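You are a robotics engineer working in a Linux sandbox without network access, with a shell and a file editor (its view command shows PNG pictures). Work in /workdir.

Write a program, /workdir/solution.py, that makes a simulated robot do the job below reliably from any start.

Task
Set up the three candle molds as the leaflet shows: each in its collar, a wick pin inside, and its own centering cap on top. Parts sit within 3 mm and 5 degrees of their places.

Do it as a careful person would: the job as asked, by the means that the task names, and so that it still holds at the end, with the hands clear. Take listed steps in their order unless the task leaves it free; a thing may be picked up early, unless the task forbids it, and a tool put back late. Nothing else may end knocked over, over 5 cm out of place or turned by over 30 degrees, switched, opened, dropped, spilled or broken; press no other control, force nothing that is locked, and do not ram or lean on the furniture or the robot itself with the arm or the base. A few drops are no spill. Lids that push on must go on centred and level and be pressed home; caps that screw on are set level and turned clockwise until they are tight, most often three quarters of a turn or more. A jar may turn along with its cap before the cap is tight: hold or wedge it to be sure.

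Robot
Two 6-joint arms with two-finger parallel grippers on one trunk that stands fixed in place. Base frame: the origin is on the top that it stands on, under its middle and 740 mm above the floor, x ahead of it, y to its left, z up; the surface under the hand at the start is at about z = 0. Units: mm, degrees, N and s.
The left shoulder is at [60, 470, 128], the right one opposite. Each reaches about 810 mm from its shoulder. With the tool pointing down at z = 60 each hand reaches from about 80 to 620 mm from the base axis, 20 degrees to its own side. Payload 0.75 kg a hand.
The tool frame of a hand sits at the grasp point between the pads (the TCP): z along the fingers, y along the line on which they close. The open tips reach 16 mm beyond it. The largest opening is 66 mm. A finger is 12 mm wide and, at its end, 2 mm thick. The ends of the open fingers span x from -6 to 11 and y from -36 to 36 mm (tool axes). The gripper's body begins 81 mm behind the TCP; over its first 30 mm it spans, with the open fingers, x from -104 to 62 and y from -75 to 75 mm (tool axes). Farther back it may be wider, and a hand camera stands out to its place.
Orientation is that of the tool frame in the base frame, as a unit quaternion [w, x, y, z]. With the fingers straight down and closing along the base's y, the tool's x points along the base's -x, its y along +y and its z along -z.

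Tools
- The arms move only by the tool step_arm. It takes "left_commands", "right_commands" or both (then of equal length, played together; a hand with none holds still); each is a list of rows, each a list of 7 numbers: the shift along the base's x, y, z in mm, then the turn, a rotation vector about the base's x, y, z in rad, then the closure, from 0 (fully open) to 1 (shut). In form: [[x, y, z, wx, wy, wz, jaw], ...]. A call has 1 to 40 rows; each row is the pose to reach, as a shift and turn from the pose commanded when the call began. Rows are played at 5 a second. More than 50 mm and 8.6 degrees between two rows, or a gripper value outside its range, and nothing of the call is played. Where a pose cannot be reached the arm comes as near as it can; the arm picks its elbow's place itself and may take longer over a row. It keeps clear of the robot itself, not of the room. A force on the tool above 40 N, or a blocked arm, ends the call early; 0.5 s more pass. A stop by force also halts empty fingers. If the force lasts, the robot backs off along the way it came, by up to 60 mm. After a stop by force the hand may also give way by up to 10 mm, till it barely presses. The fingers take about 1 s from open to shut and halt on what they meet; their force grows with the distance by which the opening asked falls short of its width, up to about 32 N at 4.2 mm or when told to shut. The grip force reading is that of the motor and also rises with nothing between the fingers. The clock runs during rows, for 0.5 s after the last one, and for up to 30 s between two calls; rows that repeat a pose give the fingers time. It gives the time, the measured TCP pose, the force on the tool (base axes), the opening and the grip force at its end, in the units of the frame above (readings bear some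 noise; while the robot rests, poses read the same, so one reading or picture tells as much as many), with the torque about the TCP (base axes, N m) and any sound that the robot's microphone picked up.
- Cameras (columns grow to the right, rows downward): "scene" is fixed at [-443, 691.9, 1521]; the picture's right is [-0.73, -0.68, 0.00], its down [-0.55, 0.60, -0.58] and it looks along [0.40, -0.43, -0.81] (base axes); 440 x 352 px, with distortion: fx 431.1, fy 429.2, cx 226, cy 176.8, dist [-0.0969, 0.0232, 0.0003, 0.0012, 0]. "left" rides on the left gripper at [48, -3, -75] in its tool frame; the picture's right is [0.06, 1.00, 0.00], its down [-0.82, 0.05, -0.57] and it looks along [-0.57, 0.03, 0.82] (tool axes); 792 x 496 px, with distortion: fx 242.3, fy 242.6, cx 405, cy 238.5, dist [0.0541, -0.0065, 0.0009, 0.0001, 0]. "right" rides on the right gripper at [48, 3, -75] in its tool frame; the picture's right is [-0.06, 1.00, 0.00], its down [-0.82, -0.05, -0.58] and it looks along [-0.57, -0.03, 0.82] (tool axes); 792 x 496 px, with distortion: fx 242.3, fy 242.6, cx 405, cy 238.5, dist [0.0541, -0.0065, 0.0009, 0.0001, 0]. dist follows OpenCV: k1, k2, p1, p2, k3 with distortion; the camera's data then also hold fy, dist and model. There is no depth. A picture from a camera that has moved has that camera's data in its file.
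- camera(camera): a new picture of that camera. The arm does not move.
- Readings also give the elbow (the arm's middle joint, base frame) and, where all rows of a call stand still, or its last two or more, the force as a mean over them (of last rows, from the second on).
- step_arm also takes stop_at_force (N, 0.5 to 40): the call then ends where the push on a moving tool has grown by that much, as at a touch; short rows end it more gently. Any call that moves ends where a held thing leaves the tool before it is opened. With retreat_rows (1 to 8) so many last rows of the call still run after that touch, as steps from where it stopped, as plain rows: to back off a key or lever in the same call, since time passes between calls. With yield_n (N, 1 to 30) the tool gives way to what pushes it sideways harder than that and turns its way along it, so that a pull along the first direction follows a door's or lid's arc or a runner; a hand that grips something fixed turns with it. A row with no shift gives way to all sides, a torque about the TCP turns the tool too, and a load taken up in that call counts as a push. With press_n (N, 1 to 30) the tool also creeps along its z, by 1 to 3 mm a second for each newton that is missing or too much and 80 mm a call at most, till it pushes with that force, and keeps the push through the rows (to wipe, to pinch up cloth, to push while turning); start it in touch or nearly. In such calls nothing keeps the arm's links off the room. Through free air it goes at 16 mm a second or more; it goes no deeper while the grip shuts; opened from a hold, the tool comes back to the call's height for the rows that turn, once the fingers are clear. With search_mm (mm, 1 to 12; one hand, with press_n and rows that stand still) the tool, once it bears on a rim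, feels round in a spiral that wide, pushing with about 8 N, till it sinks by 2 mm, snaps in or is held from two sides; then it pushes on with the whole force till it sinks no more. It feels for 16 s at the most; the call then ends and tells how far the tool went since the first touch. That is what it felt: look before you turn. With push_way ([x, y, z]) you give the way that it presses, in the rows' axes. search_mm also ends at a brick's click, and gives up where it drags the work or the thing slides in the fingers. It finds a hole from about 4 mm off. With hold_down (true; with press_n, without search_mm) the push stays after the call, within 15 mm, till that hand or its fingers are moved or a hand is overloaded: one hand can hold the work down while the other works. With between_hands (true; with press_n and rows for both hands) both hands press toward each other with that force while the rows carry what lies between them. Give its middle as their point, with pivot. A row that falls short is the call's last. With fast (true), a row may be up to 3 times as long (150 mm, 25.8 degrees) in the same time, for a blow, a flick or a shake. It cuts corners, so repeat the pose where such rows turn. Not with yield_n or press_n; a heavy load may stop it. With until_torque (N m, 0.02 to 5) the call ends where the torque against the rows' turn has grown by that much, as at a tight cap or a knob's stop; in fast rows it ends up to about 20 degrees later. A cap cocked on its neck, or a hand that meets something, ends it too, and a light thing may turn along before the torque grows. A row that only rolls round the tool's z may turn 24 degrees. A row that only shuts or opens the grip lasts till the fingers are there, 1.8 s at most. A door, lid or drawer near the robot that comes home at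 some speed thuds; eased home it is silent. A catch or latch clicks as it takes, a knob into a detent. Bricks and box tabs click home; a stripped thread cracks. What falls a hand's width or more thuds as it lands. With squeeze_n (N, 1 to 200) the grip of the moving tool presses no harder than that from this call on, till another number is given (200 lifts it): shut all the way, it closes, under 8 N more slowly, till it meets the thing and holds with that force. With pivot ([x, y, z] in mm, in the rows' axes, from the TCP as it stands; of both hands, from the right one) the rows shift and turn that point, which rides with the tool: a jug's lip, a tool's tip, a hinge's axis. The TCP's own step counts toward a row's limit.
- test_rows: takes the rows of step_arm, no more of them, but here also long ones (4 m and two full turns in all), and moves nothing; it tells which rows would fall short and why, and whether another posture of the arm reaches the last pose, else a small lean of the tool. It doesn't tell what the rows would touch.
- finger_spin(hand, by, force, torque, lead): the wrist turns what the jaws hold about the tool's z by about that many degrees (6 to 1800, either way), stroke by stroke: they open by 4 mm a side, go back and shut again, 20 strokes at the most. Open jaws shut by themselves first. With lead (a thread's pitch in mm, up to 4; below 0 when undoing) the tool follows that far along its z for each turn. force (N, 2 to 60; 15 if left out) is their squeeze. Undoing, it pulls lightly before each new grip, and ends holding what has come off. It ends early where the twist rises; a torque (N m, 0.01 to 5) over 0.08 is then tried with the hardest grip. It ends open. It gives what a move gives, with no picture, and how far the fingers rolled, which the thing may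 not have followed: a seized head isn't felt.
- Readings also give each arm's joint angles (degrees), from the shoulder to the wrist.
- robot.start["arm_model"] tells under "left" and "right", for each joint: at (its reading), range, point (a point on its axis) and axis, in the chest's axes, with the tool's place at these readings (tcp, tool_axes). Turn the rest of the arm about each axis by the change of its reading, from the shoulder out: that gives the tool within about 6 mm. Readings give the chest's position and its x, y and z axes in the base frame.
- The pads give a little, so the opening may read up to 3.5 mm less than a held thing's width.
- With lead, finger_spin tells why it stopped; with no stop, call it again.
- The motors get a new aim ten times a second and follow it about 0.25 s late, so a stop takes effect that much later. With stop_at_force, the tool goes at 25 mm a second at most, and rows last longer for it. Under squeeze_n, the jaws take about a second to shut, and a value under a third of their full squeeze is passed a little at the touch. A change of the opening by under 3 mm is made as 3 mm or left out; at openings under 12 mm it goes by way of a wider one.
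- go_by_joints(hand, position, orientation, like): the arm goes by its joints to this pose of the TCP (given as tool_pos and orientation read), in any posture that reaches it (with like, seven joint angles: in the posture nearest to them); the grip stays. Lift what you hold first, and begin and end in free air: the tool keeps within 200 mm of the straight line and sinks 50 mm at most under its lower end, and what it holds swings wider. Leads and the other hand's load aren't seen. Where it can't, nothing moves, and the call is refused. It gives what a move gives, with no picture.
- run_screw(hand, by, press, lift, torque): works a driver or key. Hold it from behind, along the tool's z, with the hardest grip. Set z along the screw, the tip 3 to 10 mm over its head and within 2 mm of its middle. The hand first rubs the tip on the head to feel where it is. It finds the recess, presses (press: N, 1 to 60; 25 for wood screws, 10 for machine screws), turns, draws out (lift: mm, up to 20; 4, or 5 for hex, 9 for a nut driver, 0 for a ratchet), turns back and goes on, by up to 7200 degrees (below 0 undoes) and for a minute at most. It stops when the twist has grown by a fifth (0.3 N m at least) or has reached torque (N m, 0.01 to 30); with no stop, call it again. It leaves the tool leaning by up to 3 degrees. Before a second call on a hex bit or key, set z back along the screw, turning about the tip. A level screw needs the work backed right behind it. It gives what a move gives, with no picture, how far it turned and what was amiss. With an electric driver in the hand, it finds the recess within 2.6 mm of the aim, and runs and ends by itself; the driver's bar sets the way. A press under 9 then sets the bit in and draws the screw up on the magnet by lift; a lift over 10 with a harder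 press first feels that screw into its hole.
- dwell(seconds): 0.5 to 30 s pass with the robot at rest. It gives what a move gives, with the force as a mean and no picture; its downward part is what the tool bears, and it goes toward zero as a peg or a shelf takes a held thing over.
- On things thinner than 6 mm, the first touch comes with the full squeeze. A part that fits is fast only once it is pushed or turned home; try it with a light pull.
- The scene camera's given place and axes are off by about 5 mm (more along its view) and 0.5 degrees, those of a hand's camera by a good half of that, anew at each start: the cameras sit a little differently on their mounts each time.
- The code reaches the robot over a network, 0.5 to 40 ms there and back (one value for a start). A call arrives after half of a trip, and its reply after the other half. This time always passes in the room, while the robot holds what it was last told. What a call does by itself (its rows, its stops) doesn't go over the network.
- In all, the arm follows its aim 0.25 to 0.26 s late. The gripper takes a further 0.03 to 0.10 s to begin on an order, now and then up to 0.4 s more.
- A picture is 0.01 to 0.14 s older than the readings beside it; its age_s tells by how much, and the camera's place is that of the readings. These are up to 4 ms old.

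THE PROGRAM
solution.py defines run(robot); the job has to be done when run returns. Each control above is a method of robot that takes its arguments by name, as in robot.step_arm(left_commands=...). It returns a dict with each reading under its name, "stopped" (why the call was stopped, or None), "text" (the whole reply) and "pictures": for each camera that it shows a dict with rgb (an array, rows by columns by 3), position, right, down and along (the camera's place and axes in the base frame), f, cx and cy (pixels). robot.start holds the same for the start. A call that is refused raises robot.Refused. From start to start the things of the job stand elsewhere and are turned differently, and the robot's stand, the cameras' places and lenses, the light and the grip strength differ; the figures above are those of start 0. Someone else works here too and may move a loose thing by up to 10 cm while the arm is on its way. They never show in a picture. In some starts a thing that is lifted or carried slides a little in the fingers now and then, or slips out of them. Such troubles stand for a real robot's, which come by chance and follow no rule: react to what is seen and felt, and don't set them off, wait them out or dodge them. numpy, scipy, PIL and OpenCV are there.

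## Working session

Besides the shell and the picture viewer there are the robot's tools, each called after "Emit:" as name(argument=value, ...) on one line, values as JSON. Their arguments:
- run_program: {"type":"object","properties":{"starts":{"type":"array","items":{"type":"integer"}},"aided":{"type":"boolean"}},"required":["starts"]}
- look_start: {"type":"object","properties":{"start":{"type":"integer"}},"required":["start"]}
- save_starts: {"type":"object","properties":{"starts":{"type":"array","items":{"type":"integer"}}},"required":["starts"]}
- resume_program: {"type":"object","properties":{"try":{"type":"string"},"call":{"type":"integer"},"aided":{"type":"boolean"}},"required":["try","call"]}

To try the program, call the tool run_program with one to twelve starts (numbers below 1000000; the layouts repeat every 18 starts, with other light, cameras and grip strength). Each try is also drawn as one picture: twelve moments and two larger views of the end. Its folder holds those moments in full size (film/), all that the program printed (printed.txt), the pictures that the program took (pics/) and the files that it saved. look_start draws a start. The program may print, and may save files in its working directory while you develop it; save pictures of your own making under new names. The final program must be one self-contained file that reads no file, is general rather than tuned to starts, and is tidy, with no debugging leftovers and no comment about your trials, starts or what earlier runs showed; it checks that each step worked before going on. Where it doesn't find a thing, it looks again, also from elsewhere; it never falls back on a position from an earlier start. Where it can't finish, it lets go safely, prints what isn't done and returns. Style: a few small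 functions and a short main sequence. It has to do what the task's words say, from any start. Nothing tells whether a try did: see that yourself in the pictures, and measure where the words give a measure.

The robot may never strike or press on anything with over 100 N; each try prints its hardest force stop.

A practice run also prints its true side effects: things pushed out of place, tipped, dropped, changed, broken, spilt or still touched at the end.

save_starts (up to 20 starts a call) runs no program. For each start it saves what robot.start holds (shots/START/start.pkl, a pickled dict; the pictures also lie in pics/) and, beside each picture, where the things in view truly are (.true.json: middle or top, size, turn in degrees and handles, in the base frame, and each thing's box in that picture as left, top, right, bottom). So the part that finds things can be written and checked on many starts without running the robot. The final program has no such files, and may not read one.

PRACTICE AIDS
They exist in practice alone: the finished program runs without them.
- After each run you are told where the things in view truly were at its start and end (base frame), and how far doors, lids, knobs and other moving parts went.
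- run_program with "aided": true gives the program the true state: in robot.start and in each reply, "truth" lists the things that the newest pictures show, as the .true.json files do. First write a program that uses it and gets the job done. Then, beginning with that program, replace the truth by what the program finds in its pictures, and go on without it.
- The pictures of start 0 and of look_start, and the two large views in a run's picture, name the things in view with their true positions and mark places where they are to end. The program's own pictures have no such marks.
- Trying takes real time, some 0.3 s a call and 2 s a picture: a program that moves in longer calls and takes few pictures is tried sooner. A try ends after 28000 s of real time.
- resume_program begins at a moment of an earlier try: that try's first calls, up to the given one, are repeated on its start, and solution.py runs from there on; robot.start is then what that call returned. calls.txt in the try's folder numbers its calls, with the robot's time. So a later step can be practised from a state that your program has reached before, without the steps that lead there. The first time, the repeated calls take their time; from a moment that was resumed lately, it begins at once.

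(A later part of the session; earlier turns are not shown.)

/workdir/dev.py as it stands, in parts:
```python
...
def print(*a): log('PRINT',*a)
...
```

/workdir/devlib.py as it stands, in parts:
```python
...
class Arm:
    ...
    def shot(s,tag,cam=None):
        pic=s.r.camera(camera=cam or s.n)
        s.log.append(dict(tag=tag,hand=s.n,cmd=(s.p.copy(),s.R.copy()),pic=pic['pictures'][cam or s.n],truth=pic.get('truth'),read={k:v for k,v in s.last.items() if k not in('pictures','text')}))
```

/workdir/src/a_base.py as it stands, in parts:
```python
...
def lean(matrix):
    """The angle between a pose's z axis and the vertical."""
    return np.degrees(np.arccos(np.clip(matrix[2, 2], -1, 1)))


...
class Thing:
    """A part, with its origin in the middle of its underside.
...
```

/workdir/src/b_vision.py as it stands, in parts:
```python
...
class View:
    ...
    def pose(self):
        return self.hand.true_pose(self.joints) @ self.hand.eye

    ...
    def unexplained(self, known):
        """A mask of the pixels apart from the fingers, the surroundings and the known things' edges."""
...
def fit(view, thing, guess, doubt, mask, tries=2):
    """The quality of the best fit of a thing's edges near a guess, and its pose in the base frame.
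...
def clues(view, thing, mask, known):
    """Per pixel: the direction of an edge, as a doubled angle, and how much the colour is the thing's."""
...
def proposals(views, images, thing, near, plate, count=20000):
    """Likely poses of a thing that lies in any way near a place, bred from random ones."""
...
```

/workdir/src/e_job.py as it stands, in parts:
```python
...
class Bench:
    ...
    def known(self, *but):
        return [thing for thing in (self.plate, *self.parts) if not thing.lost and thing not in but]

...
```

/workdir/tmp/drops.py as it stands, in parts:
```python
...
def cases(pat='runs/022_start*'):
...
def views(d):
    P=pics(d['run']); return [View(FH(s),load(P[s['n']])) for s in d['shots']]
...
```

```bash
cd /workdir; cat src/e_job.py
```

```text
# ---------------------------------------------------------------- the bench

SEAT_Z = {"mold": 10, "pin": 4, "cap": 59}
LIFT = {"mold": 11, "pin": 62, "cap": 46}
RIM = {"mold": 11, "pin": 62, "cap": 7}
SLANTS = {"mold": ((5, 18, 4), (25, 90, 4)), "pin": ((5, 18, 4), (25, 95, 4)),
          "cap": ((5, 30, 5), (15, 64, 20), (45, 180, 3))}
LOOKOUTS = ((8, 250), (-15, 380), (-40, 250), (-40, 380), (-65, 380), (-90, 250))
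OFFSET_SPREAD = np.array([2, 0.6, 0.7, 3, 1.3, 2.3])


class Bench:
    """The two hands and what is known of the things on the table."""

    def __init__(self, robot):
        self.hands = [Hand(robot, name) for name in ("left", "right")]
        self.plate = Thing("plate")
        self.parts = [Thing(kind, "round" if kind == "pin" else shape) for kind in SEAT_Z for shape in SIDES]
        self.fixed = posts(self.hands)

    def known(self, *but):
        return [thing for thing in (self.plate, *self.parts) if not thing.lost and thing not in but]

    def obstacles(self, *but):
        return np.concatenate([self.fixed, *map(outline_from_above, self.known(*but))])

    def stack(self, shape):
        """The parts that are already in place at a collar."""
        return [part for part in self.parts if part.seat == shape]

    def filled(self, kind, shape):
        return any(part.kind == kind for part in self.stack(shape))

    def vacancies(self, part):
        """The collars at which a part would be the next to go in."""
        return [shape for shape in (SIDES if part.kind == "pin" else [part.shape])
                if not part.seat and len(self.stack(shape)) == list(SEAT_Z).index(part.kind)]

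    def base(self, kind, shape):
        """What a part is set into or onto."""
        return self.plate if kind == "mold" else self.parts[list(SIDES).index(shape)]

    def seat(self, kind, shape):
        return self.base(kind, shape).pose @ pose((COLLAR_X[shape] * (kind == "mold"), 0, SEAT_Z[kind]))


def travel(bench, hand, goal):
    if hand.adrift:
        hand.wake()
    hand.move(*route(hand, goal, bench.obstacles(hand.load)), pace=14 if hand.load else 28)


def park(bench, hand):
    if strides(hand.pose, lookout(hand, *LOOKOUTS[0]), 40, 20) > 1:
        travel(bench, hand, lookout(hand, *LOOKOUTS[0]))


def take_turn(bench, hand):
    """Get the other hand out of this one's way."""
    park(bench, bench.hands[hand is bench.hands[0]])


def look_from(bench, hand, goals):
    """Pictures from those of these tool poses that the hand gets to."""
    views = []
    for goal in goals:
        with suppress(Trouble):
            take_turn(bench, hand)
            travel(bench, hand, goal)
            views.append(hand.look())
    return views


def look_round(bench, place):
    """Pictures of a place from all round it, by the nearer hand as far as it can."""
    views = []
    for hand in sorted(bench.hands, key=lambda hand: norm((place - hand.shoulder)[:2])):
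        tools = [hand.drawn_in(station(hand, place * (1, 1, 0) + (0, 0, 215), yaw=yaw) @ pose((0, 110 * side, 0)))
                 for yaw, side in ((-60, 1), (0, 1), (60, 1), (60, -1), (0, -1), (-60, -1))]
        if len(views) < 5:
            views += look_from(bench, hand, [tool for tool in tools if strain(hand, tool, -1) < np.inf
                                             and headroom(tool, GRIPPER, bench.fixed, 25) < 0])
    return views


def unhidden(bench, view, thing):
    """A mask of the pixels where nothing taller hides a thing."""
    return view.clear([other for other in bench.known(thing) if top(other) > top(thing) + 1])


def measure(bench, view, thing, doubt):
    """The pose in which a picture shows a thing, near where it is expected."""
    for scale in (1, 2.5):
        quality, seen = fit(view, thing, thing.pose, scale * np.array(doubt), unhidden(bench, view, thing), 3)
        if quality > 0.35:
            return seen
    raise Trouble(f"the {thing} is not where it should be")


def measure_load(view):
    """Correct the grip from a picture; the load may have slid or swung between the fingers."""
    hand, part, mask = view.hand, view.hand.load, view.clear()
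    fits = [fit(view, part, part.pose, (2, 2, 2, 2), mask, 3)]
    if fits[0][0] < 0.46:
        for x, z, swing in product((-14, -7, 0, 7, 14), (-8, 0, 8), range(-33, 34, 11)):
            guess = hand.pose @ pose(PAD + (x, 0, z), (0, swing, 0)) @ pose(-PAD) @ inv(hand.grip)
            fits.append(fit(view, part, guess, (3, 3, 4, 3), mask, 1))
    scores = [Outline(view, part, place, mask).support() for _, place in fits]
    quality, place = fits[np.argmax([1.15 * scores[0], *scores[1:]])]
    if quality < 0.3:
        raise Trouble(f"the {part} can't be made out between the fingers")
    part.pose = fit(view, part, place, (2, 2, 2, 2), mask)[1]
    hand.grip = inv(part.pose) @ hand.pose


def move_plate(bench, place):
    """Note a new pose of the plate, and of all that stands on it."""
    for thing in (*(part for part in bench.parts if part.seat), bench.plate):
        thing.pose = place @ inv(bench.plate.pose) @ thing.pose


def find_plate(bench):
    """Look for the plate again, after it has been moved."""
    plate = bench.plate
    views = look_round(bench, plate.pose[:3, 3])
    for _, guess in candidates(views, plate, plate.pose[:2, 3], (280, 280), 1) if views else ():
        guess = guess @ spin(180 * (guess[:3, 0] @ plate.pose[:3, 0] < 0))
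        quality, place = max((fit(view, plate, guess, (6, 3, 1, 3), view.clear(), 3) for view in views), key=first)
        if quality > 0.3:
            move_plate(bench, place)


def measure_seat(bench, view, kind, shape):
    """Correct the plate from a picture, and give a seat's pose."""
    move_plate(bench, measure(bench, view, bench.plate, (2.5, 2, 0.6, 1)))
    if kind != "mold":
        mold = bench.base(kind, shape)
        guess = nearest_turn(mold, bench.seat("mold", shape))
        mold.pose = fit(view, mold, guess, (0.5, 0.5, 0.15, 0.5), unhidden(bench, view, mold))[1]
    return bench.seat(kind, shape)


def nearest_turn(part, place):
    return min((place @ turn for turn in turns(part)), key=lambda turned: norm(gap(turned, part.pose)[3:]))


def evidence(bench, view, part, shape):
    """How clearly a picture shows a part in its seat; 1 is clear enough."""
    guess = nearest_turn(part, bench.seat(part.kind, shape))
    doubt = (1.3, 1.5, 0.5, 1) if part.kind == "pin" else (1.5, 2, 1, 25 if part.shape == "round" else 2)
    quality, seen = fit(view, Thing(part.kind, part.shape, guess, shape), guess, doubt, view.clear(), 3)
    crown = rise(HEIGHT[part.kind])
    off = as_step(inv(guess @ crown) @ seen @ crown)
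    return quality / (0.2 if part.kind == "pin" else 0.33) * (max(norm(off[:2]), abs(off[2]), norm(off[3:5])) < 2.9)


def confirm(bench, views, part, shape):
    """Note whether the pictures show a part in its seat, and a cap with the pin through its hub."""
    parts = [part] + [pin for pin in bench.stack(shape) if pin.kind == "pin" and part.kind == "cap"]
    crown, scores = rise(HEIGHT[part.kind]), []
    for view in views:
        if view.at(view.clear(), (bench.seat(part.kind, shape) @ crown)[None, None, :3, 3]).all():
            with suppress(Trouble):
                measure_seat(bench, view, part.kind, shape)
                scores.append([evidence(bench, view, each, shape) for each in parts])
    part.seat, part.lost = None, not scores or np.mean(scores, 0).min() < 1
    if not part.lost:
        part.pose, part.seat = nearest_turn(part, bench.seat(part.kind, shape)), shape
    return part.seat


# ---------------------------------------------------------------- the survey

def calibrate_camera(view):
    """Find how a camera sits on its mount from the fingers in its picture."""
    hand, fingers = view.hand, Thing("fingers", view.opening)
    quality, tool = fit(view, fingers, hand.pose, (3, 3, 0.25, 0.25), view.clear(fingers=False), tries=5)
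    if quality > 0.6:
        hand.eye = inv(tool) @ view.pose


def adjust(bench, sights):
    """Find the joint offsets and the plate's pose that best explain these fits of the plate."""
    seen = [(view, inv(view.pose) @ place) for view, place in sights]

    def errors(values):
        for hand, shares in zip(bench.hands, values[3:].reshape(2, 6)):
            hand.offsets = shares * OFFSET_SPREAD
        bench.plate.pose, bench.plate.lost = pose((*values[:2], 0), (0, 0, values[2])), False
        misses = [as_step(inv(bench.plate.pose) @ view.pose @ place) for view, place in seen]
        return np.r_[values[3:], np.ravel(np.array(misses) / (1.5, 1.5, 1.5, 0.6, 0.4, 0.3))]

    start = np.r_[sights[0][1][:2, 3], heading(sights[0][1]), np.zeros(12)]
    errors(least_squares(errors, start, loss="soft_l1", f_scale=2).x)


def calibrate_arms(bench, views):
    """Find the plate, and calibrate both arms on it."""
    plate, fits = bench.plate, []
    for view in views:
        for _, guess in candidates([view], plate, (220, 0), (350, 450), 1):
            fits.append(max(((*fit(view, plate, guess @ spin(yaw), (6, 12, 3, 3), view.clear(), 3), view)
                             for yaw in (0, 180)), key=first))
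    fits = sorted((found for found in fits if found[0] > 0.4), key=first, reverse=True)
    if fits:
        adjust(bench, [(view, place) for _, place, view in fits if strides(place, fits[0][1], 70, 12) < 1])
        fits = [(*fit(view, plate, plate.pose, (2, 2, 1, 1), view.clear(), 3), view) for view in views]
        adjust(bench, [(view, place) for quality, place, view in fits if quality > 0.75 * max(map(first, fits))
                       or quality > 0.45])


def find_parts(bench, views):
    for part in bench.parts:
        place = identify(views, part, bench.known())
        part.pose, part.lost = (bench.plate.pose, True) if place is None else (place, False)


def survey(bench):
    """Calibrate cameras and arms, and find the plate, the parts and what stands in the way."""
    for hand in bench.hands:
        hand.wake()
        hand.move(hand.drawn_in(rise(270 - hand.pose[2, 3]) @ hand.pose), pace=25)
    for hand in bench.hands:
        park(bench, hand)
        calibrate_camera(hand.look())
    views = []
    for shift in (0, 10, 18):
        if bench.plate.lost:
            for hand in bench.hands:
                views += look_from(bench, hand, [lookout(hand, angle - shift, radius) for angle, radius in LOOKOUTS])
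            calibrate_arms(bench, views)
    if bench.plate.lost:
        raise GiveUp("the plate was not found")
    points, shoulders = scenery(views), np.array([hand.shoulder[:2] for hand in bench.hands])
    bench.fixed = np.r_[bench.fixed, points[norm(points[:, None, :2] - shoulders, axis=2).min(1) > 260]]
    for hand in bench.hands[::-1]:
        views += look_from(bench, hand, [station(hand, apply(bench.plate.pose, (x, 0, 175)), yaw=yaw)
                                         for x, yaw in ((-60, -25), (60, 25))])
    calibrate_arms(bench, views)
    find_parts(bench, views)


def search(bench, part):
    """Look for a lost part: where it was last seen, then all over the table. It may be in a seat."""
    last, best = part.pose[:3, 3], (0.26, None)
    regions = [np.array([x, y, 0]) for x, y in product((130, 400), (-450, -150, 150, 450))]
    for near in [last, *sorted(regions, key=lambda region: norm(region - last))]:
        for closer in (False, True):
            views = look_round(bench, near)
            if any(confirm(bench, views, part, shape) for shape in bench.vacancies(part)):
                return
            quality, place = locate(views, part, near, bench.known()) if views else (0, None)
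            if quality < 0.14:
                break
            best = max(best, (quality, place), key=first)
            if closer or norm((place[:3, 3] - near)[:2]) < 90:
                break
            near = place[:3, 3]
        if best[0] > 0.4:
            break
    if best[1] is None:
        raise GiveUp(f"the {part} was not found")
    part.pose, part.lost = best[1], False


# ---------------------------------------------------------------- handling

def ease(bench, part, place, lift, points):
    """The cost of holding a part at a place, by hand and style."""
    return np.array([[best_turn(hand, part, place, grip, lift, points)[0] + cost / 2
                      for cost, grip in styles(part)] for hand in bench.hands])


def rests(bench, part, points):
    """Poses on the bare table in which to let go of a part, each with a cost.

    A toppled part may also be let go aslant, so that it tips onto its foot, or be laid down anew.
    As a last resort, a held part is put down leaning as it does.
    """
    spots = np.mgrid[60:500:20, -300:301:20, 0:1].reshape(3, -1).T
    spots = sorted(spots, key=lambda spot: max(norm(spot - hand.shoulder) for hand in bench.hands))
    room = KDTree(points[:, :2]).query(np.array(spots)[:, :2])[0]
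    tight, roomy = (np.compress(room > least, spots, 0) for least in (55, 80))
    options = [(0, pose(spot)) for spot in (*tight[:60:2], *tight[60::25])]
    held = any(hand.load is part for hand in bench.hands)
    for cost, angle, height in SLANTS[part.kind] * toppled(part) + ((60, lean(part.pose), 3),) * held:
        slant = pose(turn=(0, angle, 0)) @ spin(30 * (str(part) == "hexagon mold"))
        slant = rise(height - corners_of(part, slant)[:, 2].min()) @ slant
        options += [(cost, pose(spot, (0, 0, 100 * index)) @ slant) for index, spot in enumerate(roomy[:120:3])]
    return options


def plan(bench, part, shape):
    """The cheapest way to a part's seat: its cost, the hand and style, and a rest on the way, if needed."""
    seat, points = bench.seat(part.kind, shape), bench.obstacles(part)
    taking = ease(bench, part, part.pose, 35, points)
    landing = ease(bench, part, seat, LIFT[part.kind] + 15, bench.obstacles(part, *bench.stack(shape)))
    options = [((taking + landing).min() + 1000 * toppled(part), taking + landing, None)]
    if options[0][0] > 14:
        for cost, rest in rests(bench, part, points):
            stop = ease(bench, part, rest, 35, points)
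            cost += 8 + (norm(gap(part.pose, rest)[:3]) + norm(gap(rest, seat)[:3])) / 200
            options.append((cost + (taking + stop).min() + (0 if toppled(part) else (stop + landing).min()),
                            taking + stop, rest))
    cost, costs, rest = min(options, key=first)
    hand, style = np.unravel_index(costs.argmin(), costs.shape)
    return cost, part, bench.hands[hand], styles(part)[style][1], rest


def backed(hand, tool, distance):
    return hand.drawn_in(tool @ rise(-distance))


def overhang(part, grip):
    """How far a held part reaches back from the fingertips."""
    return PAD[2] - corners_of(part, inv(grip))[:, 2].min()


def pick(bench, hand, part, style):
    """Take hold of a part, looking again till it is seen where the hand expects it."""
    above = overhang(part, style)
    turn = best_turn(hand, part, part.pose, style, 35, bench.obstacles(part))[1]
    hand.failures.append(part.pose @ turn @ style)
    take_turn(bench, hand)
    travel(bench, hand, backed(hand, part.pose @ turn @ style, above + 45))
    part.lost = True
    for look in range(4):
        expected = part.pose
        part.pose = measure(bench, hand.look(), part, (3, 1.5, 0.8 if lean(part.pose) < 3 else 2, 3))
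        if look and strides(expected, part.pose, 3, 4) < 1:
            break
        hand.move(backed(hand, part.pose @ turn @ style, above + 12), pace=14)
    hand.settle(backed(hand, part.pose @ turn @ style, above + 6))
    hand.settle(part.pose @ turn @ style)
    hand.set_jaws(0)
    if not -2.6 < hand.opening - (ROD if part.kind == "pin" else WIDTH[part.kind]) < 9:
        raise Trouble(f"the fingers missed the {part}")
    hand.load, hand.grip, part.lost = part, inv(part.pose) @ hand.pose, False
    hand.failures.pop()
    hand.move(hand.drawn_in(rise(15) @ hand.pose))
    measure_load(hand.look())


def approach(bench, hand, place, lift, points):
    """Carry the load to above a place, and give the turn in which it is to land there."""
    turn = best_turn(hand, hand.load, place, hand.grip, lift, points)[1]
    if turn is None:
        raise Trouble(f"the {hand.load} can't be set down as it is held")
    travel(bench, hand, hand.drawn_in(rise(lift + 7) @ place @ turn @ hand.grip))
    return turn


def release(hand):
    part = hand.load
    hand.set_jaws(OPEN)
    hand.load = None
    hand.move(backed(hand, hand.pose, overhang(part, hand.grip) + 35), pace=12)


def set_down(bench, hand, rest):
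    part, upright = hand.load, lean(rest) < 1
    turn = approach(bench, hand, rest, 10, bench.obstacles(part))
    measure_load(hand.look())
    landing = rest @ turn @ hand.grip
    hand.settle(rise(4 * upright) @ landing)
    if upright:
        hand.dip(landing[2, 3] - 8)
    release(hand)
    part.lost = True


def lower_in(bench, hand, shape):
    """Line the load up over its seat and lower it in."""
    part, kind = hand.load, hand.load.kind
    turn = approach(bench, hand, bench.seat(kind, shape), LIFT[kind] + 15, bench.obstacles(part, *bench.stack(shape)))
    view = hand.look()
    measure_load(view)
    try:
        seat = measure_seat(bench, view, kind, shape)
    except Trouble:
        find_plate(bench)
        raise
    landing = seat @ turn @ hand.grip
    if kind == "cap":
        hand.settle(rise(LIFT[kind] + 4) @ landing)
    hand.settle(hand.true_pose(hand.swung(hand.inverse(rise(RIM[kind]) @ landing) - hand.offsets, 7)))
    hand.trim(apply(seat, (0, 0, RIM[kind])), 0.6 if kind == "pin" else 1)
    if kind == "pin":
        if hand.dip(landing[2, 3] + RIM[kind] - 6) > 2.5:
            raise Trouble(f"the {part} did not go in")
        hand.move(rise(6) @ landing, pace=4)
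    for stuck in (False, True):
        if stuck:
            hand.wiggle()
        if hand.dip(landing[2, 3] - 4) - 4 < {"mold": 2.2, "pin": 8, "cap": 3}[kind]:
            return
    raise Trouble(f"the {part} did not go all the way down")


def insert(bench, hand, shape):
    part = hand.load
    for tries_left in (3, 2, 1, 0):
        try:
            lower_in(bench, hand, shape)
            break
        except Trouble as trouble:
            print(trouble)
            if not (tries_left and hand.load):
                raise
    release(hand)
    if not confirm(bench, [hand.look()], part, shape):
        raise Trouble(f"the {part} does not sit right")


def free(bench, hand):
    """Get a hand empty, open and clear, whatever it was doing."""
    if hand.load:
        part, points = hand.load, bench.obstacles(hand.load)
        set_down(bench, hand, min(rests(bench, part, points), key=lambda option: option[0]
                                  + best_turn(hand, part, option[1], hand.grip, 10, points)[0]
                                  + norm(gap(option[1], part.pose)[:3]) / 100)[1])
    elif hand.jaw or hand.pose[2, 3] < 130:
        hand.set_jaws(OPEN)
        hand.move(backed(hand, hand.pose, 50), pace=12)


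def strokes(bench, part):
    """The ways to push a part toward open table: each a cost, a hand and a line of tool poses."""
    corners, points = corners_of(part), bench.obstacles(part)
    middle, tall = corners.mean(0), KDTree(points[points[:, 2] > corners[:, 2].min() + 5, :2])
    for hand, angle, yaw in product(bench.hands, range(0, 360, 15), range(0, 360, 90)):
        way = spin(angle)[:3, 0]
        behind = middle + (((corners - middle) @ way).min() - 22) * way
        line = [pose(behind + step * way, (0, 0, angle + yaw)) @ DOWN @ pose(-PAD) for step in range(0, 100, 15)]
        lift = max(0, *(headroom(tool, SHUT, points, 3) for tool in line))
        room = tall.query(middle[:2] + np.outer((20, 45, 70), way[:2]))[0].clip(0, 80)
        cost = max(strain(hand, rise(lift) @ tool, 60) for tool in line) + (lift - room.sum()) / 5
        if middle[2] + lift < top(part) - 6 and cost < np.inf:
            yield cost + norm(middle + 70 * way - (270, 0, 0)) / 30, hand, [rise(lift) @ tool for tool in line]


def shove(bench, part):
    """Push a part that is too hemmed in to be gripped into the open, with the fingers shut."""
    _, hand, line = min(strokes(bench, part), key=first, default=(0, None, None))
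    if hand is None:
        raise GiveUp(f"no hand can move the {part}")
    take_turn(bench, hand)
    travel(bench, hand, hand.drawn_in(rise(140 - line[0][2, 3]) @ line[0]))
    hand.set_jaws(0)
    part.lost = True
    hand.settle(rise(25) @ line[0])
    hand.settle(line[0])
    hand.move(line[-1], pace=4)
    hand.move(line[-2], hand.drawn_in(rise(140 - line[0][2, 3]) @ line[-2]))
    hand.set_jaws(OPEN)


def attempt(bench, shape):
    """Take the next step toward filling a seat: find a lost part, or move one."""
    for part in bench.parts:
        if part.lost:
            return search(bench, part)
    parts = [part for part in bench.parts if shape in bench.vacancies(part)]
    cost, part, hand, style, rest = min((plan(bench, part, shape) for part in parts), key=first)
    if cost == np.inf:
        return shove(bench, part)
    standing = not toppled(part)
    pick(bench, hand, part, style)
    if rest is None:
        return insert(bench, hand, shape)
    set_down(bench, hand, rest)
    if standing:
        part.pose, part.lost = measure(bench, hand.look(), part, (3, 3, 2, 3)), False


def install(bench, kind, shape):
    troubled = False
    for _ in range(16):
        try:
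            for hand in bench.hands * troubled:
                free(bench, hand)
            if bench.filled(kind, shape):
                return
            troubled = False
            attempt(bench, shape)
        except Trouble as trouble:
            print(trouble)
            troubled = True
    raise GiveUp(f"gave up on the {kind} at the {shape} collar")


def inspect(bench):
    """Whether all caps still sit on their molds, each with a pin through its hub."""
    views = look_round(bench, bench.plate.pose[:3, 3])
    return all([confirm(bench, views, part, part.shape) for part in bench.parts if part.kind == "cap"])


def withdraw(bench):
    for hand in bench.hands:
        with suppress(Trouble):
            free(bench, hand)
        with suppress(Trouble):
            if hand.load:
                hand.dip(0)
                release(hand)
            park(bench, hand)


def run(robot):
    bench = Bench(robot)
    try:
        survey(bench)
        for _ in range(3):
            for kind, shape in product(SEAT_Z, SIDES):
                install(bench, kind, shape)
            if inspect(bench):
                break
    except (Trouble, GiveUp) as trouble:
        print(trouble)
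    withdraw(bench)
    missing = [str(part) for part in bench.parts if not part.seat]
    print("Not in place: " + ", ".join(missing) if missing else "All three molds are set up.")
```

```bash
cd /workdir; cat dev.py; cat build.sh; cat fin.py; cat tmp/par.sh; cat tmp/fnd.py; cat tmp/exp_drop4.py; cat flow.sh; cat sec.sh
```

```text
# ======== dev only ========
import pickle as _pk, os as _os, copy as _cp, traceback as _tb, time as _tm, builtins as _bi
np.set_printoptions(suppress=True, precision=1, linewidth=200)
_LOG=open('log.txt','w'); _fits=[]; _n=[0]; _t=[0]; _calls=[0]; _truth={}; _depth=[0]; _T0=_tm.time(); _aim=[None]
def log(*a): _LOG.write(f'{_t[0]:6.1f} c{_calls[0]:<4}'+'  '*_depth[0]+' '.join(f'{x:.2f}' if isinstance(x,float) else str(x) for x in a)+'\n'); _LOG.flush()
def print(*a): log('PRINT',*a)
_K=int(_os.getcwd().split('start')[-1]) if 'start' in _os.getcwd() else -1
_look=Hand.look; _fit=fit; _run=run; _call=Hand.call
_hands=set()
def _l(self):
    _hands.add(self)
    v=_look(self); _n[0]+=1; _fits.append(dict(n=-_n[0],ctx='truth',truth=_last[0])); _calls[0]+=1; v.n=_n[0]; log('[pic',v.n,self.name,']',truth()); return v
Hand.look=_l
def _c(self,control,aim,**k):
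    def ctl(**k):
        _calls[0]+=1; r=control(**k); _t[0]=r['t']
        for line in r['text'].split('\n'):
            if 'short' in line or 'sound' in line or 'heard' in line or 'stopped' in line: log('!!',line)
        return r
    _call(self,ctl,aim,**k)
    if _aim[0] is not None and self.load: log('.',gap(_aim[0],self.load.pose),'F',self.push,'w',self.opening)
Hand.call=_c
def fit(view,thing,guess,doubt,mask,*a,**k):
    out=_fit(view,thing,guess,doubt,mask,*a,**k)
    if hasattr(view,'n') and _ctx[-1]!='locate':
        h=view.hand
        _fits.append(dict(n=view.n,hand=h.name,cam=view.pose,eye=h.eye,opening=view.opening,kind=thing.kind,shape=thing.shape,seat=thing.seat,guess=guess,doubt=doubt,mask=cv2.imencode('.png',(mask>0).astype(np.uint8))[1],out=out,held=thing is h.load,ctx=_ctx[-1]))
        if _ctx[-1] not in('calibrate_arms','find_parts','locate') and tuple(doubt)!=(3,3,4,3): log('fit',thing,'held' if thing is h.load else '',thing.seat or '','q',float(out[0]),gap(guess,out[1]))
    return out
_ctx=['']
def _wrap(name,show=lambda *a:(),after=lambda r,*a:()):
    f=globals()[name]
    def g(*a,**k):
        log(name.upper(),*show(*a)); _depth[0]+=1; _ctx.append(name); t=_tm.time()
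        try:
            r=f(*a,**k); x=after(r,*a)
            if x or _tm.time()-t>8: log('->',*x,f'({_tm.time()-t:.0f}s)')
            return r
        except Trouble as e: log('TROUBLE',e); raise
        finally: _depth[0]-=1; _ctx.pop(); _aim[0]=None if name in('lower_in','set_down') else _aim[0]
    globals()[name]=g
_wrap('calibrate_arms',after=lambda r,b,v:(None if b.plate.pose is None else as_step(b.plate.pose),*[h.offsets for h in b.hands]))
_wrap('find_parts',after=lambda r,b,*a:[f'{p}:{None if p.lost else p.pose[:3,3].round()}' for p in b.parts if not p.seat])
_wrap('pick',lambda b,h,p,s:(h.name,p,p.pose[:3,3]),lambda r,b,h,p,s:('width',h.opening))
_wrap('confirm',lambda b,v,p,s:(p,s),lambda r,*a:(r,)); _wrap('lower_in'); _wrap('shove',lambda b,p:(p,p.pose[:3,3])); _wrap('find_plate'); _wrap('free',lambda b,h:(h.name,h.load)); _wrap('inspect',after=lambda r,b:(r,)); _wrap('locate',after=lambda r,*a:(float(r[0]),r[1][:3,3],float(lean(r[1])))); _wrap('insert',lambda b,h,s:(h.name,h.load,s)); _wrap('set_down',lambda b,h,s:(h.name,h.load,s[:3,3])); _wrap('search',lambda b,p:(p,p.pose[:3,3]))
_wrap('plan',lambda b,p,s:(p,s),lambda r,*a:(float(r[0]),r[2].name,float(lean(r[3]@DOWN)),None if r[4] is None else (r[4][:3,3],round(lean(r[4])))))
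def _m(name):
    f=getattr(Hand,name)
    def g(self,*a,**k):
        if name=='trim': _aim[0]=pose(a[0])@spin(heading(self.load.pose))
        if _aim[0] is not None: log(name)
        r=f(self,*a,**k)
        if name=='dip': log('dip ->',float(r),'F',self.push)
        if name=='settle': log('settled',gap(a[0],self.pose))
        return r
    setattr(Hand,name,g)
for _k in('wiggle','trim','dip','settle','set_jaws'): _m(_k)
_last=[None]
def truth(odd=True):
    return '; '.join(f"{x['name']} {x['centre']} t{x['tilt']} y{x['yaw']}" for x in (_last[0] or []) if not odd or (x['name'] not in('leaflet','pouring plate') and (x['tilt']>2 or x['foot_top_z'][0] not in(0,10,14,69)) and not any(h.load and h.load.kind in x['name'] and norm(h.load.pose[:2,3]-x['centre'][:2])<15 for h in _hands)))
def run(robot):
    _cam=robot.camera
    class R:
        def __getattr__(s,k): return getattr(robot,k)
        def camera(s,**k):
            r=_cam(**k); _last[0]=r.get('truth'); return r
    try: globals().get('experiment',_run)(R())
    except Exception: log(_tb.format_exc()); _bi.print(_tb.format_exc()[-100:])
    finally: _pk.dump(_fits,open('fits.pkl','wb')); log('END real',_tm.time()-_T0)
cat src/a_base.py src/b_vision.py src/c_arm.py src/d_plan.py src/e_job.py > solution.py
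[ "$1" = final ] || cat dev.py >> solution.py
python3 -m py_compile solution.py
"""fin.py RUN : per start, final verdict from last truths + trouble prints"""
import sys,glob,pickle,re,numpy as np
for d in sorted(glob.glob(f'runs/{sys.argv[1]}_start*'),key=lambda f:int(f.split('start')[1])):
    L=open(d+'/log.txt').read().split('\n')
    P=[re.sub(r'^\s*[\d.]+ (c\d+)\s+PRINT (the )?',r'\1 ',l) for l in L if 'PRINT' in l or 'Error' in l]
    P=[p for i,p in enumerate(P) if not i or p!=P[i-1]]
    T=[e['truth'] for e in pickle.load(open(d+'/fits.pkl','rb')) if e['ctx']=='truth' and e['truth']]
    best=max(T[-5:][::-1],key=len) if T else []
    z={'mold':43,'pin':65,'cap':77}; ok=sum(abs(x['centre'][2]-z[x['name'].split()[-1]])<=1 and x['tilt']<=2 for x in best if x['name'].split()[-1] in z)
    print(d.split('start')[1],f'{ok}/9',[l.split()[-1][:4] for l in L if 'END real' in l],' | '.join(p.replace('did not go all the way down','stall').replace('slipped from the fingers','SLIP').replace('is not where it should be','GONE').replace('All three molds are set up.','DONE')[:70] for p in P))
export OMP_NUM_THREADS=1 OPENBLAS_NUM_THREADS=1 OPENCV_FOR_THREADS_NUM=1
m=$1; pat=$2; shift 2; a=""; b=""; k=0; for i in "$@"; do if [ $((k%2)) = 0 ]; then a="$a $i"; else b="$b $i"; fi; k=$((k+1)); done
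python3 -m tmp.$m "$pat" $a > tmp/o1 2>&1 & python3 -m tmp.$m "$pat" $b > tmp/o2 2>&1; wait; cat tmp/o1 tmp/o2 
from tmp.drops import *
import time
def good(d,t,p):
    c=apply(p,(0,0,HEIGHT[t.kind]/2))
    return any(norm(c-x['centre'])<13 and abs(lean(p)-x['tilt'])<10 for s in d['shots'] for x in s['truth'] if t.kind in x['name'])
if __name__=='__main__':
    C=cases(sys.argv[1]); out=''
    for i in [int(a) for a in sys.argv[2:]]:
        if i>=len(C): continue
        d=C[i]; t=Thing(*d['part']); V=views(d); known=[Thing(*k) for k in d['known']]; t0=time.time(); x=d['true']
        q,p=locate(V,t,d['last'][:3,3],known); c=apply(p,(0,0,HEIGHT[t.kind]/2))
        if good(d,t,p): print(i,'ok%.2f'%q,end=' | ',flush=True)
        else: print('\n'+str(i),d['run'][-2:],t,'BAD %.2f'%q,c.round(),round(lean(p)),'true',x and (x['centre'],x['tilt'],round(norm(d['last'][:2,3]-x['centre'][:2]))),flush=True)
    print()

_rng=np.random.default_rng(_K); _todo={(k,list(SIDES)[int(_rng.integers(3))]) for k in SEAT_Z}; _ins=insert; _data=[]; _loc=locate; _lk=Hand.look; _armed=[None]; _cl=Hand.call
def _lk2(self):
    v=_lk(self); v.truth=_last[0]; return v
Hand.look=_lk2
def locate(V,part,near,known):
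    _data.append(dict(part=(part.kind,part.shape),last=pose(near),shots=[dict(n=v.n,cam=v.pose,eye=v.hand.eye,opening=v.opening,truth=v.truth) for v in V],known=[(t.kind,t.shape,t.pose,t.seat) for t in known]))
    _pk.dump(_data,open('drops.pkl','wb')); return _loc(V,part,near,known)
def _cl2(self,control,aim,**k):
    key=self.name+'_commands'
    if _armed[0] is self and self.load and key in k and len(k[key])>6:
        _armed[0]=None; rows=k[key]; i=int(min(len(rows),37)*_rng.uniform(.1,1)**.6); jaw=max(0,1-(self.opening+12)/66)
        rows=rows[:i]+[r[:6]+[jaw] for r in (rows+[rows[-1]]*3)[i:i+3]]
        def ctl(**_):
            r=dict(control(**{key:rows})); r['stopped']='forced'; r['text']+='\nforced slip: left the tool'; return r
        return _cl(self,ctl,aim)
    return _cl(self,control,aim,**k)
Hand.call=_cl2
def insert(bench,hand,shape):
    if (hand.load.kind,shape) in _todo: _todo.discard((hand.load.kind,shape)); _armed[0]=hand
    return _ins(bench,hand,shape)
# flow.sh RUN : coarse story of a run
grep -E "PRINT|SHOVE|SEARCH|LOCATE|SET_DOWN|INSERT|PICK|INSPECT|FREE|Error|-> [0-9.]+ \[|!!" runs/$1/log.txt | grep -v -E "LOCATE$|FREE \w+ None" | sed -E 's/^ *[0-9.]+ //; s/ +/ /g; s/\.[0-9]([] ])/\1/g' | cut -c1-${2:-110}
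sec () 
{ 
    awk -v a=$2 -v b=$3 '{c=substr($0,9,5)+0} c>=a&&c<=b' runs/$1/log.txt | grep -v -E " (trim|dip|settle|set_jaws|LOWER_IN)$" | cut -c8-${4:-120}
}
```

```bash
cd /workdir; sh build.sh; time sh tmp/par.sh fnd 'runs/029_start*' 27 28 29 30 31 32 33 34 35 3 4 5
```

```text
27 13 pin BAD 0.26 [223.  86.  11.] 100 true ([138.0, 21.0, 61.0], 0, 187)

29 13 pin BAD 0.16 [408. 157.   9.] 100 true ([138.0, 21.0, 61.0], 0, 292)

31 13 pin BAD 0.35 [224. 134.   8.] 82 true ([138.0, 21.0, 61.0], 0, 98)

33 13 pin BAD 0.32 [225. 135.  12.] 77 true ([138.0, 21.0, 61.0], 0, 95)

35 13 pin BAD 0.25 [207. -20.  14.] 106 true ([138.0, 21.0, 61.0], 0, 121)
4 ok0.41 | 

28 13 pin BAD 0.26 [222.  87.  10.] 101 true ([138.0, 21.0, 61.0], 0, 78)

30 13 pin BAD 0.37 [213.  27.  13.] 97 true ([138.0, 21.0, 61.0], 0, 129)

32 13 pin BAD 0.16 [510.  92.  34.] 54 true ([138.0, 21.0, 61.0], 0, 313)

34 13 pin BAD 0.23 [210. -15.  11.] 99 true ([138.0, 21.0, 61.0], 0, 171)
3 ok0.39 | 5 ok0.41 | 
real	1m23.044s
user	2m24.260s
sys	0m13.125s
```

```bash
cd /workdir; cat tmp/drops.py; cat show.py; sh flow.sh 029_start113 | tail -50
```

```text
import sys; sys.path.insert(0,'.')
from show import *
def cases(pat='runs/022_start*'):
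    out=[]
    for run in sorted(glob.glob(pat)):
        try: D=pickle.load(open(run+'/drops.pkl','rb'))
        except FileNotFoundError: continue
        for d in D:
            kind,shape=d['part']; c=[]
            for s in d['shots']:
                for x in s['truth']:
                    if kind in x['name'] and (kind=='pin' or shape in x['name']) and not any(k==kind and norm(p[:2,3]-x['centre'][:2])<12 for k,_,p,_ in d['known']): c.append(x)
            d['true']=min(reversed(c),key=lambda x:norm(d['last'][:2,3]-x['centre'][:2])//30) if c else None; d['run']=run; out.append(d)
    return out
def views(d):
    P=pics(d['run']); return [View(FH(s),load(P[s['n']])) for s in d['shots']]
if __name__=='__main__':
    for i,d in enumerate(cases()):
        x=d['true']; print(i,d['run'][-2:],d['part'][1][0],d['part'][0],'z%.0f'%d['last'][2,3],None if x is None else f"moved {norm(d['last'][:2,3]-x['centre'][:2]):.0f} z{x['centre'][2]:.0f} t{x['tilt']}",end=' | ')
"""show.py RUNPREFIX n1 n2 ... [-c] [-r] : overlays of logged fits (-c: crop+zoom near the fingers, -r raw)"""
import sys,glob,pickle,json
exec(''.join(open(f'src/{n}.py').read() for n in('a_base','b_vision','c_arm')))
def pics(run):
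    fs=sorted([f for f in glob.glob(run+'/pics/*.png') if not f.split('/')[-1].startswith('000_')],key=lambda f:int(f.split('/')[-1].split('_')[0]))
    return [None]+fs
def load(f):
    s=json.load(open(f[:-4]+'.json')); s['rgb']=cv2.imread(f)[:,:,::-1].copy(); return s
class FH:
    def __init__(s,e): s.joints=None; s.opening=e['opening']; s.eye=e['eye']; s.T=e['cam']@inv(e['eye']); s.load=None
    def true_pose(s,j): return s.T
def mask_of(e): return cv2.imdecode(e['mask'],0).astype(np.float32)
def thing_of(e): return Thing(e['kind'],e['shape'],e['out'][1],e['seat'])
if __name__=='__main__':
    crop='-c' in sys.argv; raw='-r' in sys.argv; k=2 if crop else 1; ims=[]
    for a in sys.argv[1:]:
        if a[0]=='-': continue
        if '_' in a: run=glob.glob('runs/'+a)[0]; F=pickle.load(open(run+'/fits.pkl','rb')); P=pics(run); continue
        n=int(a); shot=load(P[n]); im=cv2.resize(shot['rgb'][:,:,::-1],None,fx=k,fy=k,interpolation=cv2.INTER_CUBIC)
        for e in F:
            if e['n']==n and not raw and e['ctx'] not in('calibrate_arms','truth'):
                v=View(FH(e),shot); C=inv(v.pose)@e['out'][1]; m=mask_of(e)
                u=v.project(apply(C,edge_points(thing_of(e),inv(C)[:3,3],2)[0])); u=u[sample(m,u[None])[0]>.5]
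                for q in (u+.5)*k-.5: cv2.circle(im,tuple(np.rint(q*16).astype(int)),8,(255,0,255) if e['held'] else (0,255,0),-1,cv2.LINE_AA,4)
        if crop: im=im[60:560,560:1060]
        im=im[::-1,::-1].copy(); cv2.putText(im,str(n),(5,25),0,0.8,(0,0,255),2); ims.append(im)
    w=min(len(ims),3 if crop else 2)
    ims+=[ims[0]*0]*(-len(ims)%w)
    cv2.imwrite('tmp/a.png',np.vstack([np.hstack(ims[i:i+w]) for i in range(0,len(ims),w)]))
c42 PICK right round mold [ 310 -143 -0]
c54 INSERT right round mold round
c55 PRINT the round mold slipped from the fingers
c55 PRINT the round mold slipped from the fingers
c57 SEARCH round mold [228 -66 34]
c68 -> 0.53 [273. -96 -0] 0.66 (61s)
c68 PICK right round mold [273. -96 -0]
c77 INSERT right round mold round
c92 PICK right square mold [ 205 -321 -0]
c101 INSERT right square mold square
c124 PICK right hexagon mold [ 312 -338 0]
c133 SET_DOWN right hexagon mold [260. -20. 0.]
c145 PICK left hexagon mold [258 -22 0]
c155 INSERT left hexagon mold hexagon
c171 PICK left pin [415 263 -0]
c180 INSERT left pin round
c181 !! heard: thud
c181 PRINT the pin slipped from the fingers
c181 PRINT the pin slipped from the fingers
c183 SEARCH pin [282 44 122]
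c196 -> 0.71 [318 71 19] 99.03 (25s)
c196 PICK left pin [328 55 0. ]
c205 INSERT left pin round
c230 PICK right pin [442 -29 0]
c240 INSERT right pin square
c261 PICK right pin [318 71 19]
c263 PRINT the pin is not where it should be
c265 SEARCH pin [318 71 19]
c278 -> 0.37 [214 36 11] 87.15 (40s)
c288 -> 0.31 [216 48 1] 75.11 (11s)
c300 -> 0.14 [405 98 1. ] 79.35 (16s)
c315 -> 0.34 [218 77 6] 81.28 (35s)
c326 -> 0.30 [218 34 19] 99.99 (48s)
c339 -> 0.17 [230 46. 28] 93.92 (19s)
c350 -> 0.33 [215 37 2. ] 76.94 (13s)
c364 -> 0.43 [195. -85 14] 88.12 (15s)
c375 -> 0.44 [200 -85 17] 95.45 (12s)
c375 PRINT no hand can move the pin
c376 PRINT Not in place: pin, round cap, square cap, hexagon cap
```

```bash
cd /workdir; grep -n "\[pic" runs/029_start113/log.txt | sed -n '38,75p' | cut -c1-200
```

```text
152: 232.0 c128   [pic 38 right ] 
156: 237.8 c133   [pic 39 right ] 
161: 245.2 c135   [pic 40 right ] 
167: 255.2 c145 [pic 41 right ] 
172: 268.4 c148   [pic 42 left ] 
174: 269.8 c150   [pic 43 left ] 
178: 275.5 c155   [pic 44 left ] 
184: 282.6 c157     [pic 45 left ] 
200: 295.8 c171   [pic 46 left ] 
213: 299.6 c173   [pic 47 left ] 
215: 301.1 c175   [pic 48 left ] 
219: 307.1 c180   [pic 49 left ] 
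233: 322.3 c186   [pic 50 left ] wick pin [329.0, 23.0, 10.0] t100 y-155.0
234: 325.6 c188   [pic 51 left ] wick pin [329.0, 23.0, 10.0] t100 y-155.0
235: 329.0 c190   [pic 52 left ] wick pin [329.0, 23.0, 10.0] t100 y-155.0
236: 331.4 c192   [pic 53 left ] wick pin [329.0, 23.0, 10.0] t100 y-155.0
237: 334.9 c194   [pic 54 left ] wick pin [329.0, 23.0, 10.0] t100 y-155.0
238: 338.3 c196   [pic 55 left ] wick pin [329.0, 23.0, 10.0] t100 y-155.0
270: 367.6 c198   [pic 56 left ] wick pin [329.0, 23.0, 10.0] t100 y-155.0
272: 369.1 c200   [pic 57 left ] wick pin [329.0, 23.0, 10.0] t100 y-155.0
276: 375.0 c205   [pic 58 left ] wick pin [327.0, 27.0, 16.0] t94 y-158.0
282: 381.9 c207     [pic 59 left ] wick pin [129.0, -54.0, 102.0] t91 y149.0
312: 411.9 c230   [pic 60 left ] 
324: 435.1 c233   [pic 61 right ] 
326: 436.4 c235   [pic 62 right ] 
330: 442.1 c240   [pic 63 right ] 
336: 449.7 c242     [pic 64 right ] 
362: 477.3 c261   [pic 65 right ] 
372: 494.2 c263   [pic 66 right ] 
380: 510.2 c268   [pic 67 left ] 
381: 513.4 c270   [pic 68 left ] 
382: 516.8 c272   [pic 69 left ] 
383: 519.2 c274   [pic 70 left ] 
384: 522.7 c276   [pic 71 left ] 
385: 526.1 c278   [pic 72 left ] 
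393: 543.7 c280   [pic 73 left ] 
394: 546.9 c282   [pic 74 left ] 
395: 550.3 c284   [pic 75 left ] 
```

```bash
cd /workdir; python3 show.py 029_start113 73 74 75 76 -r
```

```text
(no output)
```

View /workdir/tmp/a.png

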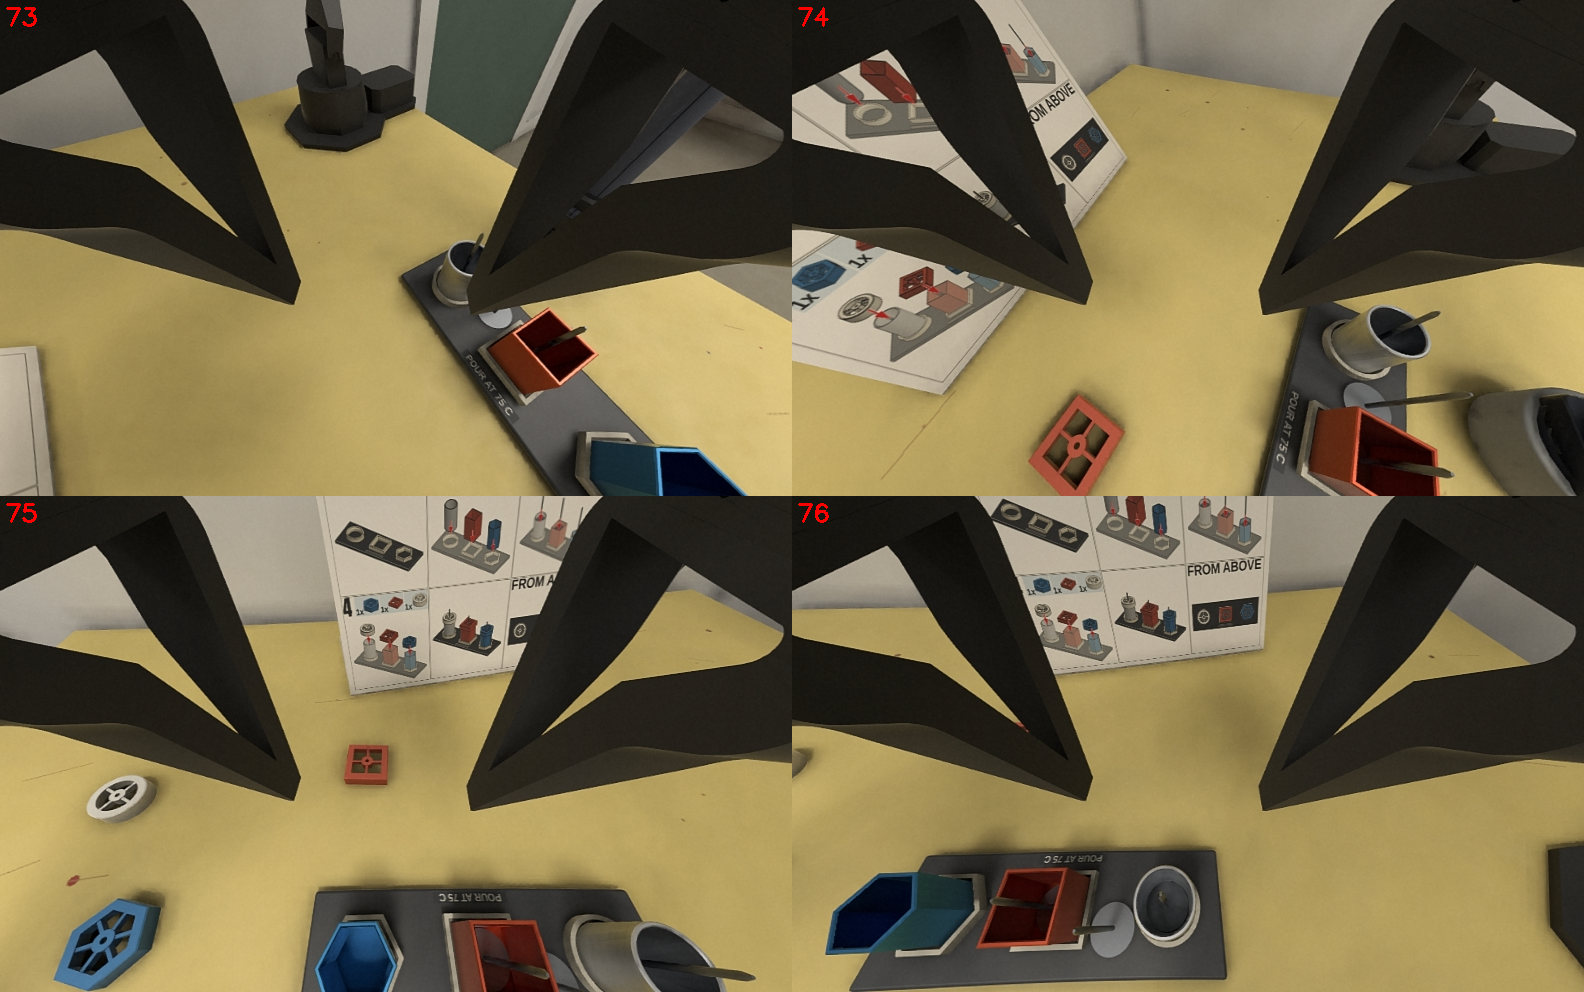

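```bash
cd /workdir; cat > tmp/f113.py <<'E'
from tmp.drops import *
np.set_printoptions(suppress=True,precision=2,linewidth=200)
C=cases(sys.argv[1])
for i in map(int,sys.argv[2:]):
    d=C[i]; t=Thing(*d['part']); V=views(d); known=[Thing(*k) for k in d['known']]
    masks=[v.unexplained(known) for v in V]; images=[clues(v,t,m,known) for v,m in zip(V,masks)]
    P=proposals(V,images,t,d['last'][:3,3],known[0])
    true=pose((138,21,10))
    print(i,d['last'][:3,3].round(),'true q',np.array([fit(v,t,true,(2,2,2,2),m,1)[0] for v,m in zip(V,masks)]))
    print('  ',[(*p[:3,3].round().astype(int).tolist(),round(lean(p))) for p in P])
    ims=[]
    for v,m in zip(V,masks):
        im=(v.shot['rgb'][:,:,::-1]*(0.4+0.6*m[...,None])).astype(np.uint8); ims.append(cv2.resize(im[::-1,::-1],None,fx=.66,fy=.66,interpolation=cv2.INTER_AREA))
    ims+=[ims[0]*0]*(-len(ims)%3)
    cv2.imwrite(f'tmp/m{i}.png',np.vstack([np.hstack(ims[k:k+3]) for k in range(0,len(ims),3)]))
E
sh tmp/par.sh f113 'runs/029_start*' 28 30 31 35
```

```text
28 [215.  36.  12.] true q [0.   0.69 0.   0.79 0.75]
   [(217, 34, 19, 100), (219, 35, 20, 101), (230, 85, 20, 101), (230, 85, 19, 99), (230, 85, 19, 100), (230, 86, 21, 101), (208, -67, 19, 100), (225, 137, 19, 99), (208, -65, 20, 101), (226, 138, 20, 100)]
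31 [218.  77.   6.] true q [0.   0.63 0.   0.83 0.13]
   [(217, 35, 19, 100), (217, 33, 21, 101), (232, 183, 19, 100), (232, 182, 20, 100), (234, 193, 19, 100), (234, 193, 20, 100), (223, 134, 22, 102), (221, 80, 20, 100), (227, 134, 19, 100), (228, 134, 19, 100)]
30 [130. 150.   0.] true q [0.79 0.   0.17 0.   0.85 0.82 0.69]
   [(211, -22, 19, 99), (211, -24, 20, 99), (221, 76, 19, 98), (215, 32, 26, 104), (222, 73, 26, 104), (222, 72, 27, 105), (223, 73, 30, 106), (216, 33, 20, 100), (223, 72, 26, 103), (206, -70, 19, 99)]
35 [195. -85.  15.] true q [0.72 0.   0.83 0.   0.04]
   [(205, -65, 19, 99), (205, -66, 20, 99), (205, -69, 19, 99), (206, -68, 19, 96), (209, -86, 19, 100), (212, 29, 26, 104), (209, -86, 20, 100), (212, 28, 28, 105), (216, 30, 19, 100), (205, -65, 27, 105)]
```

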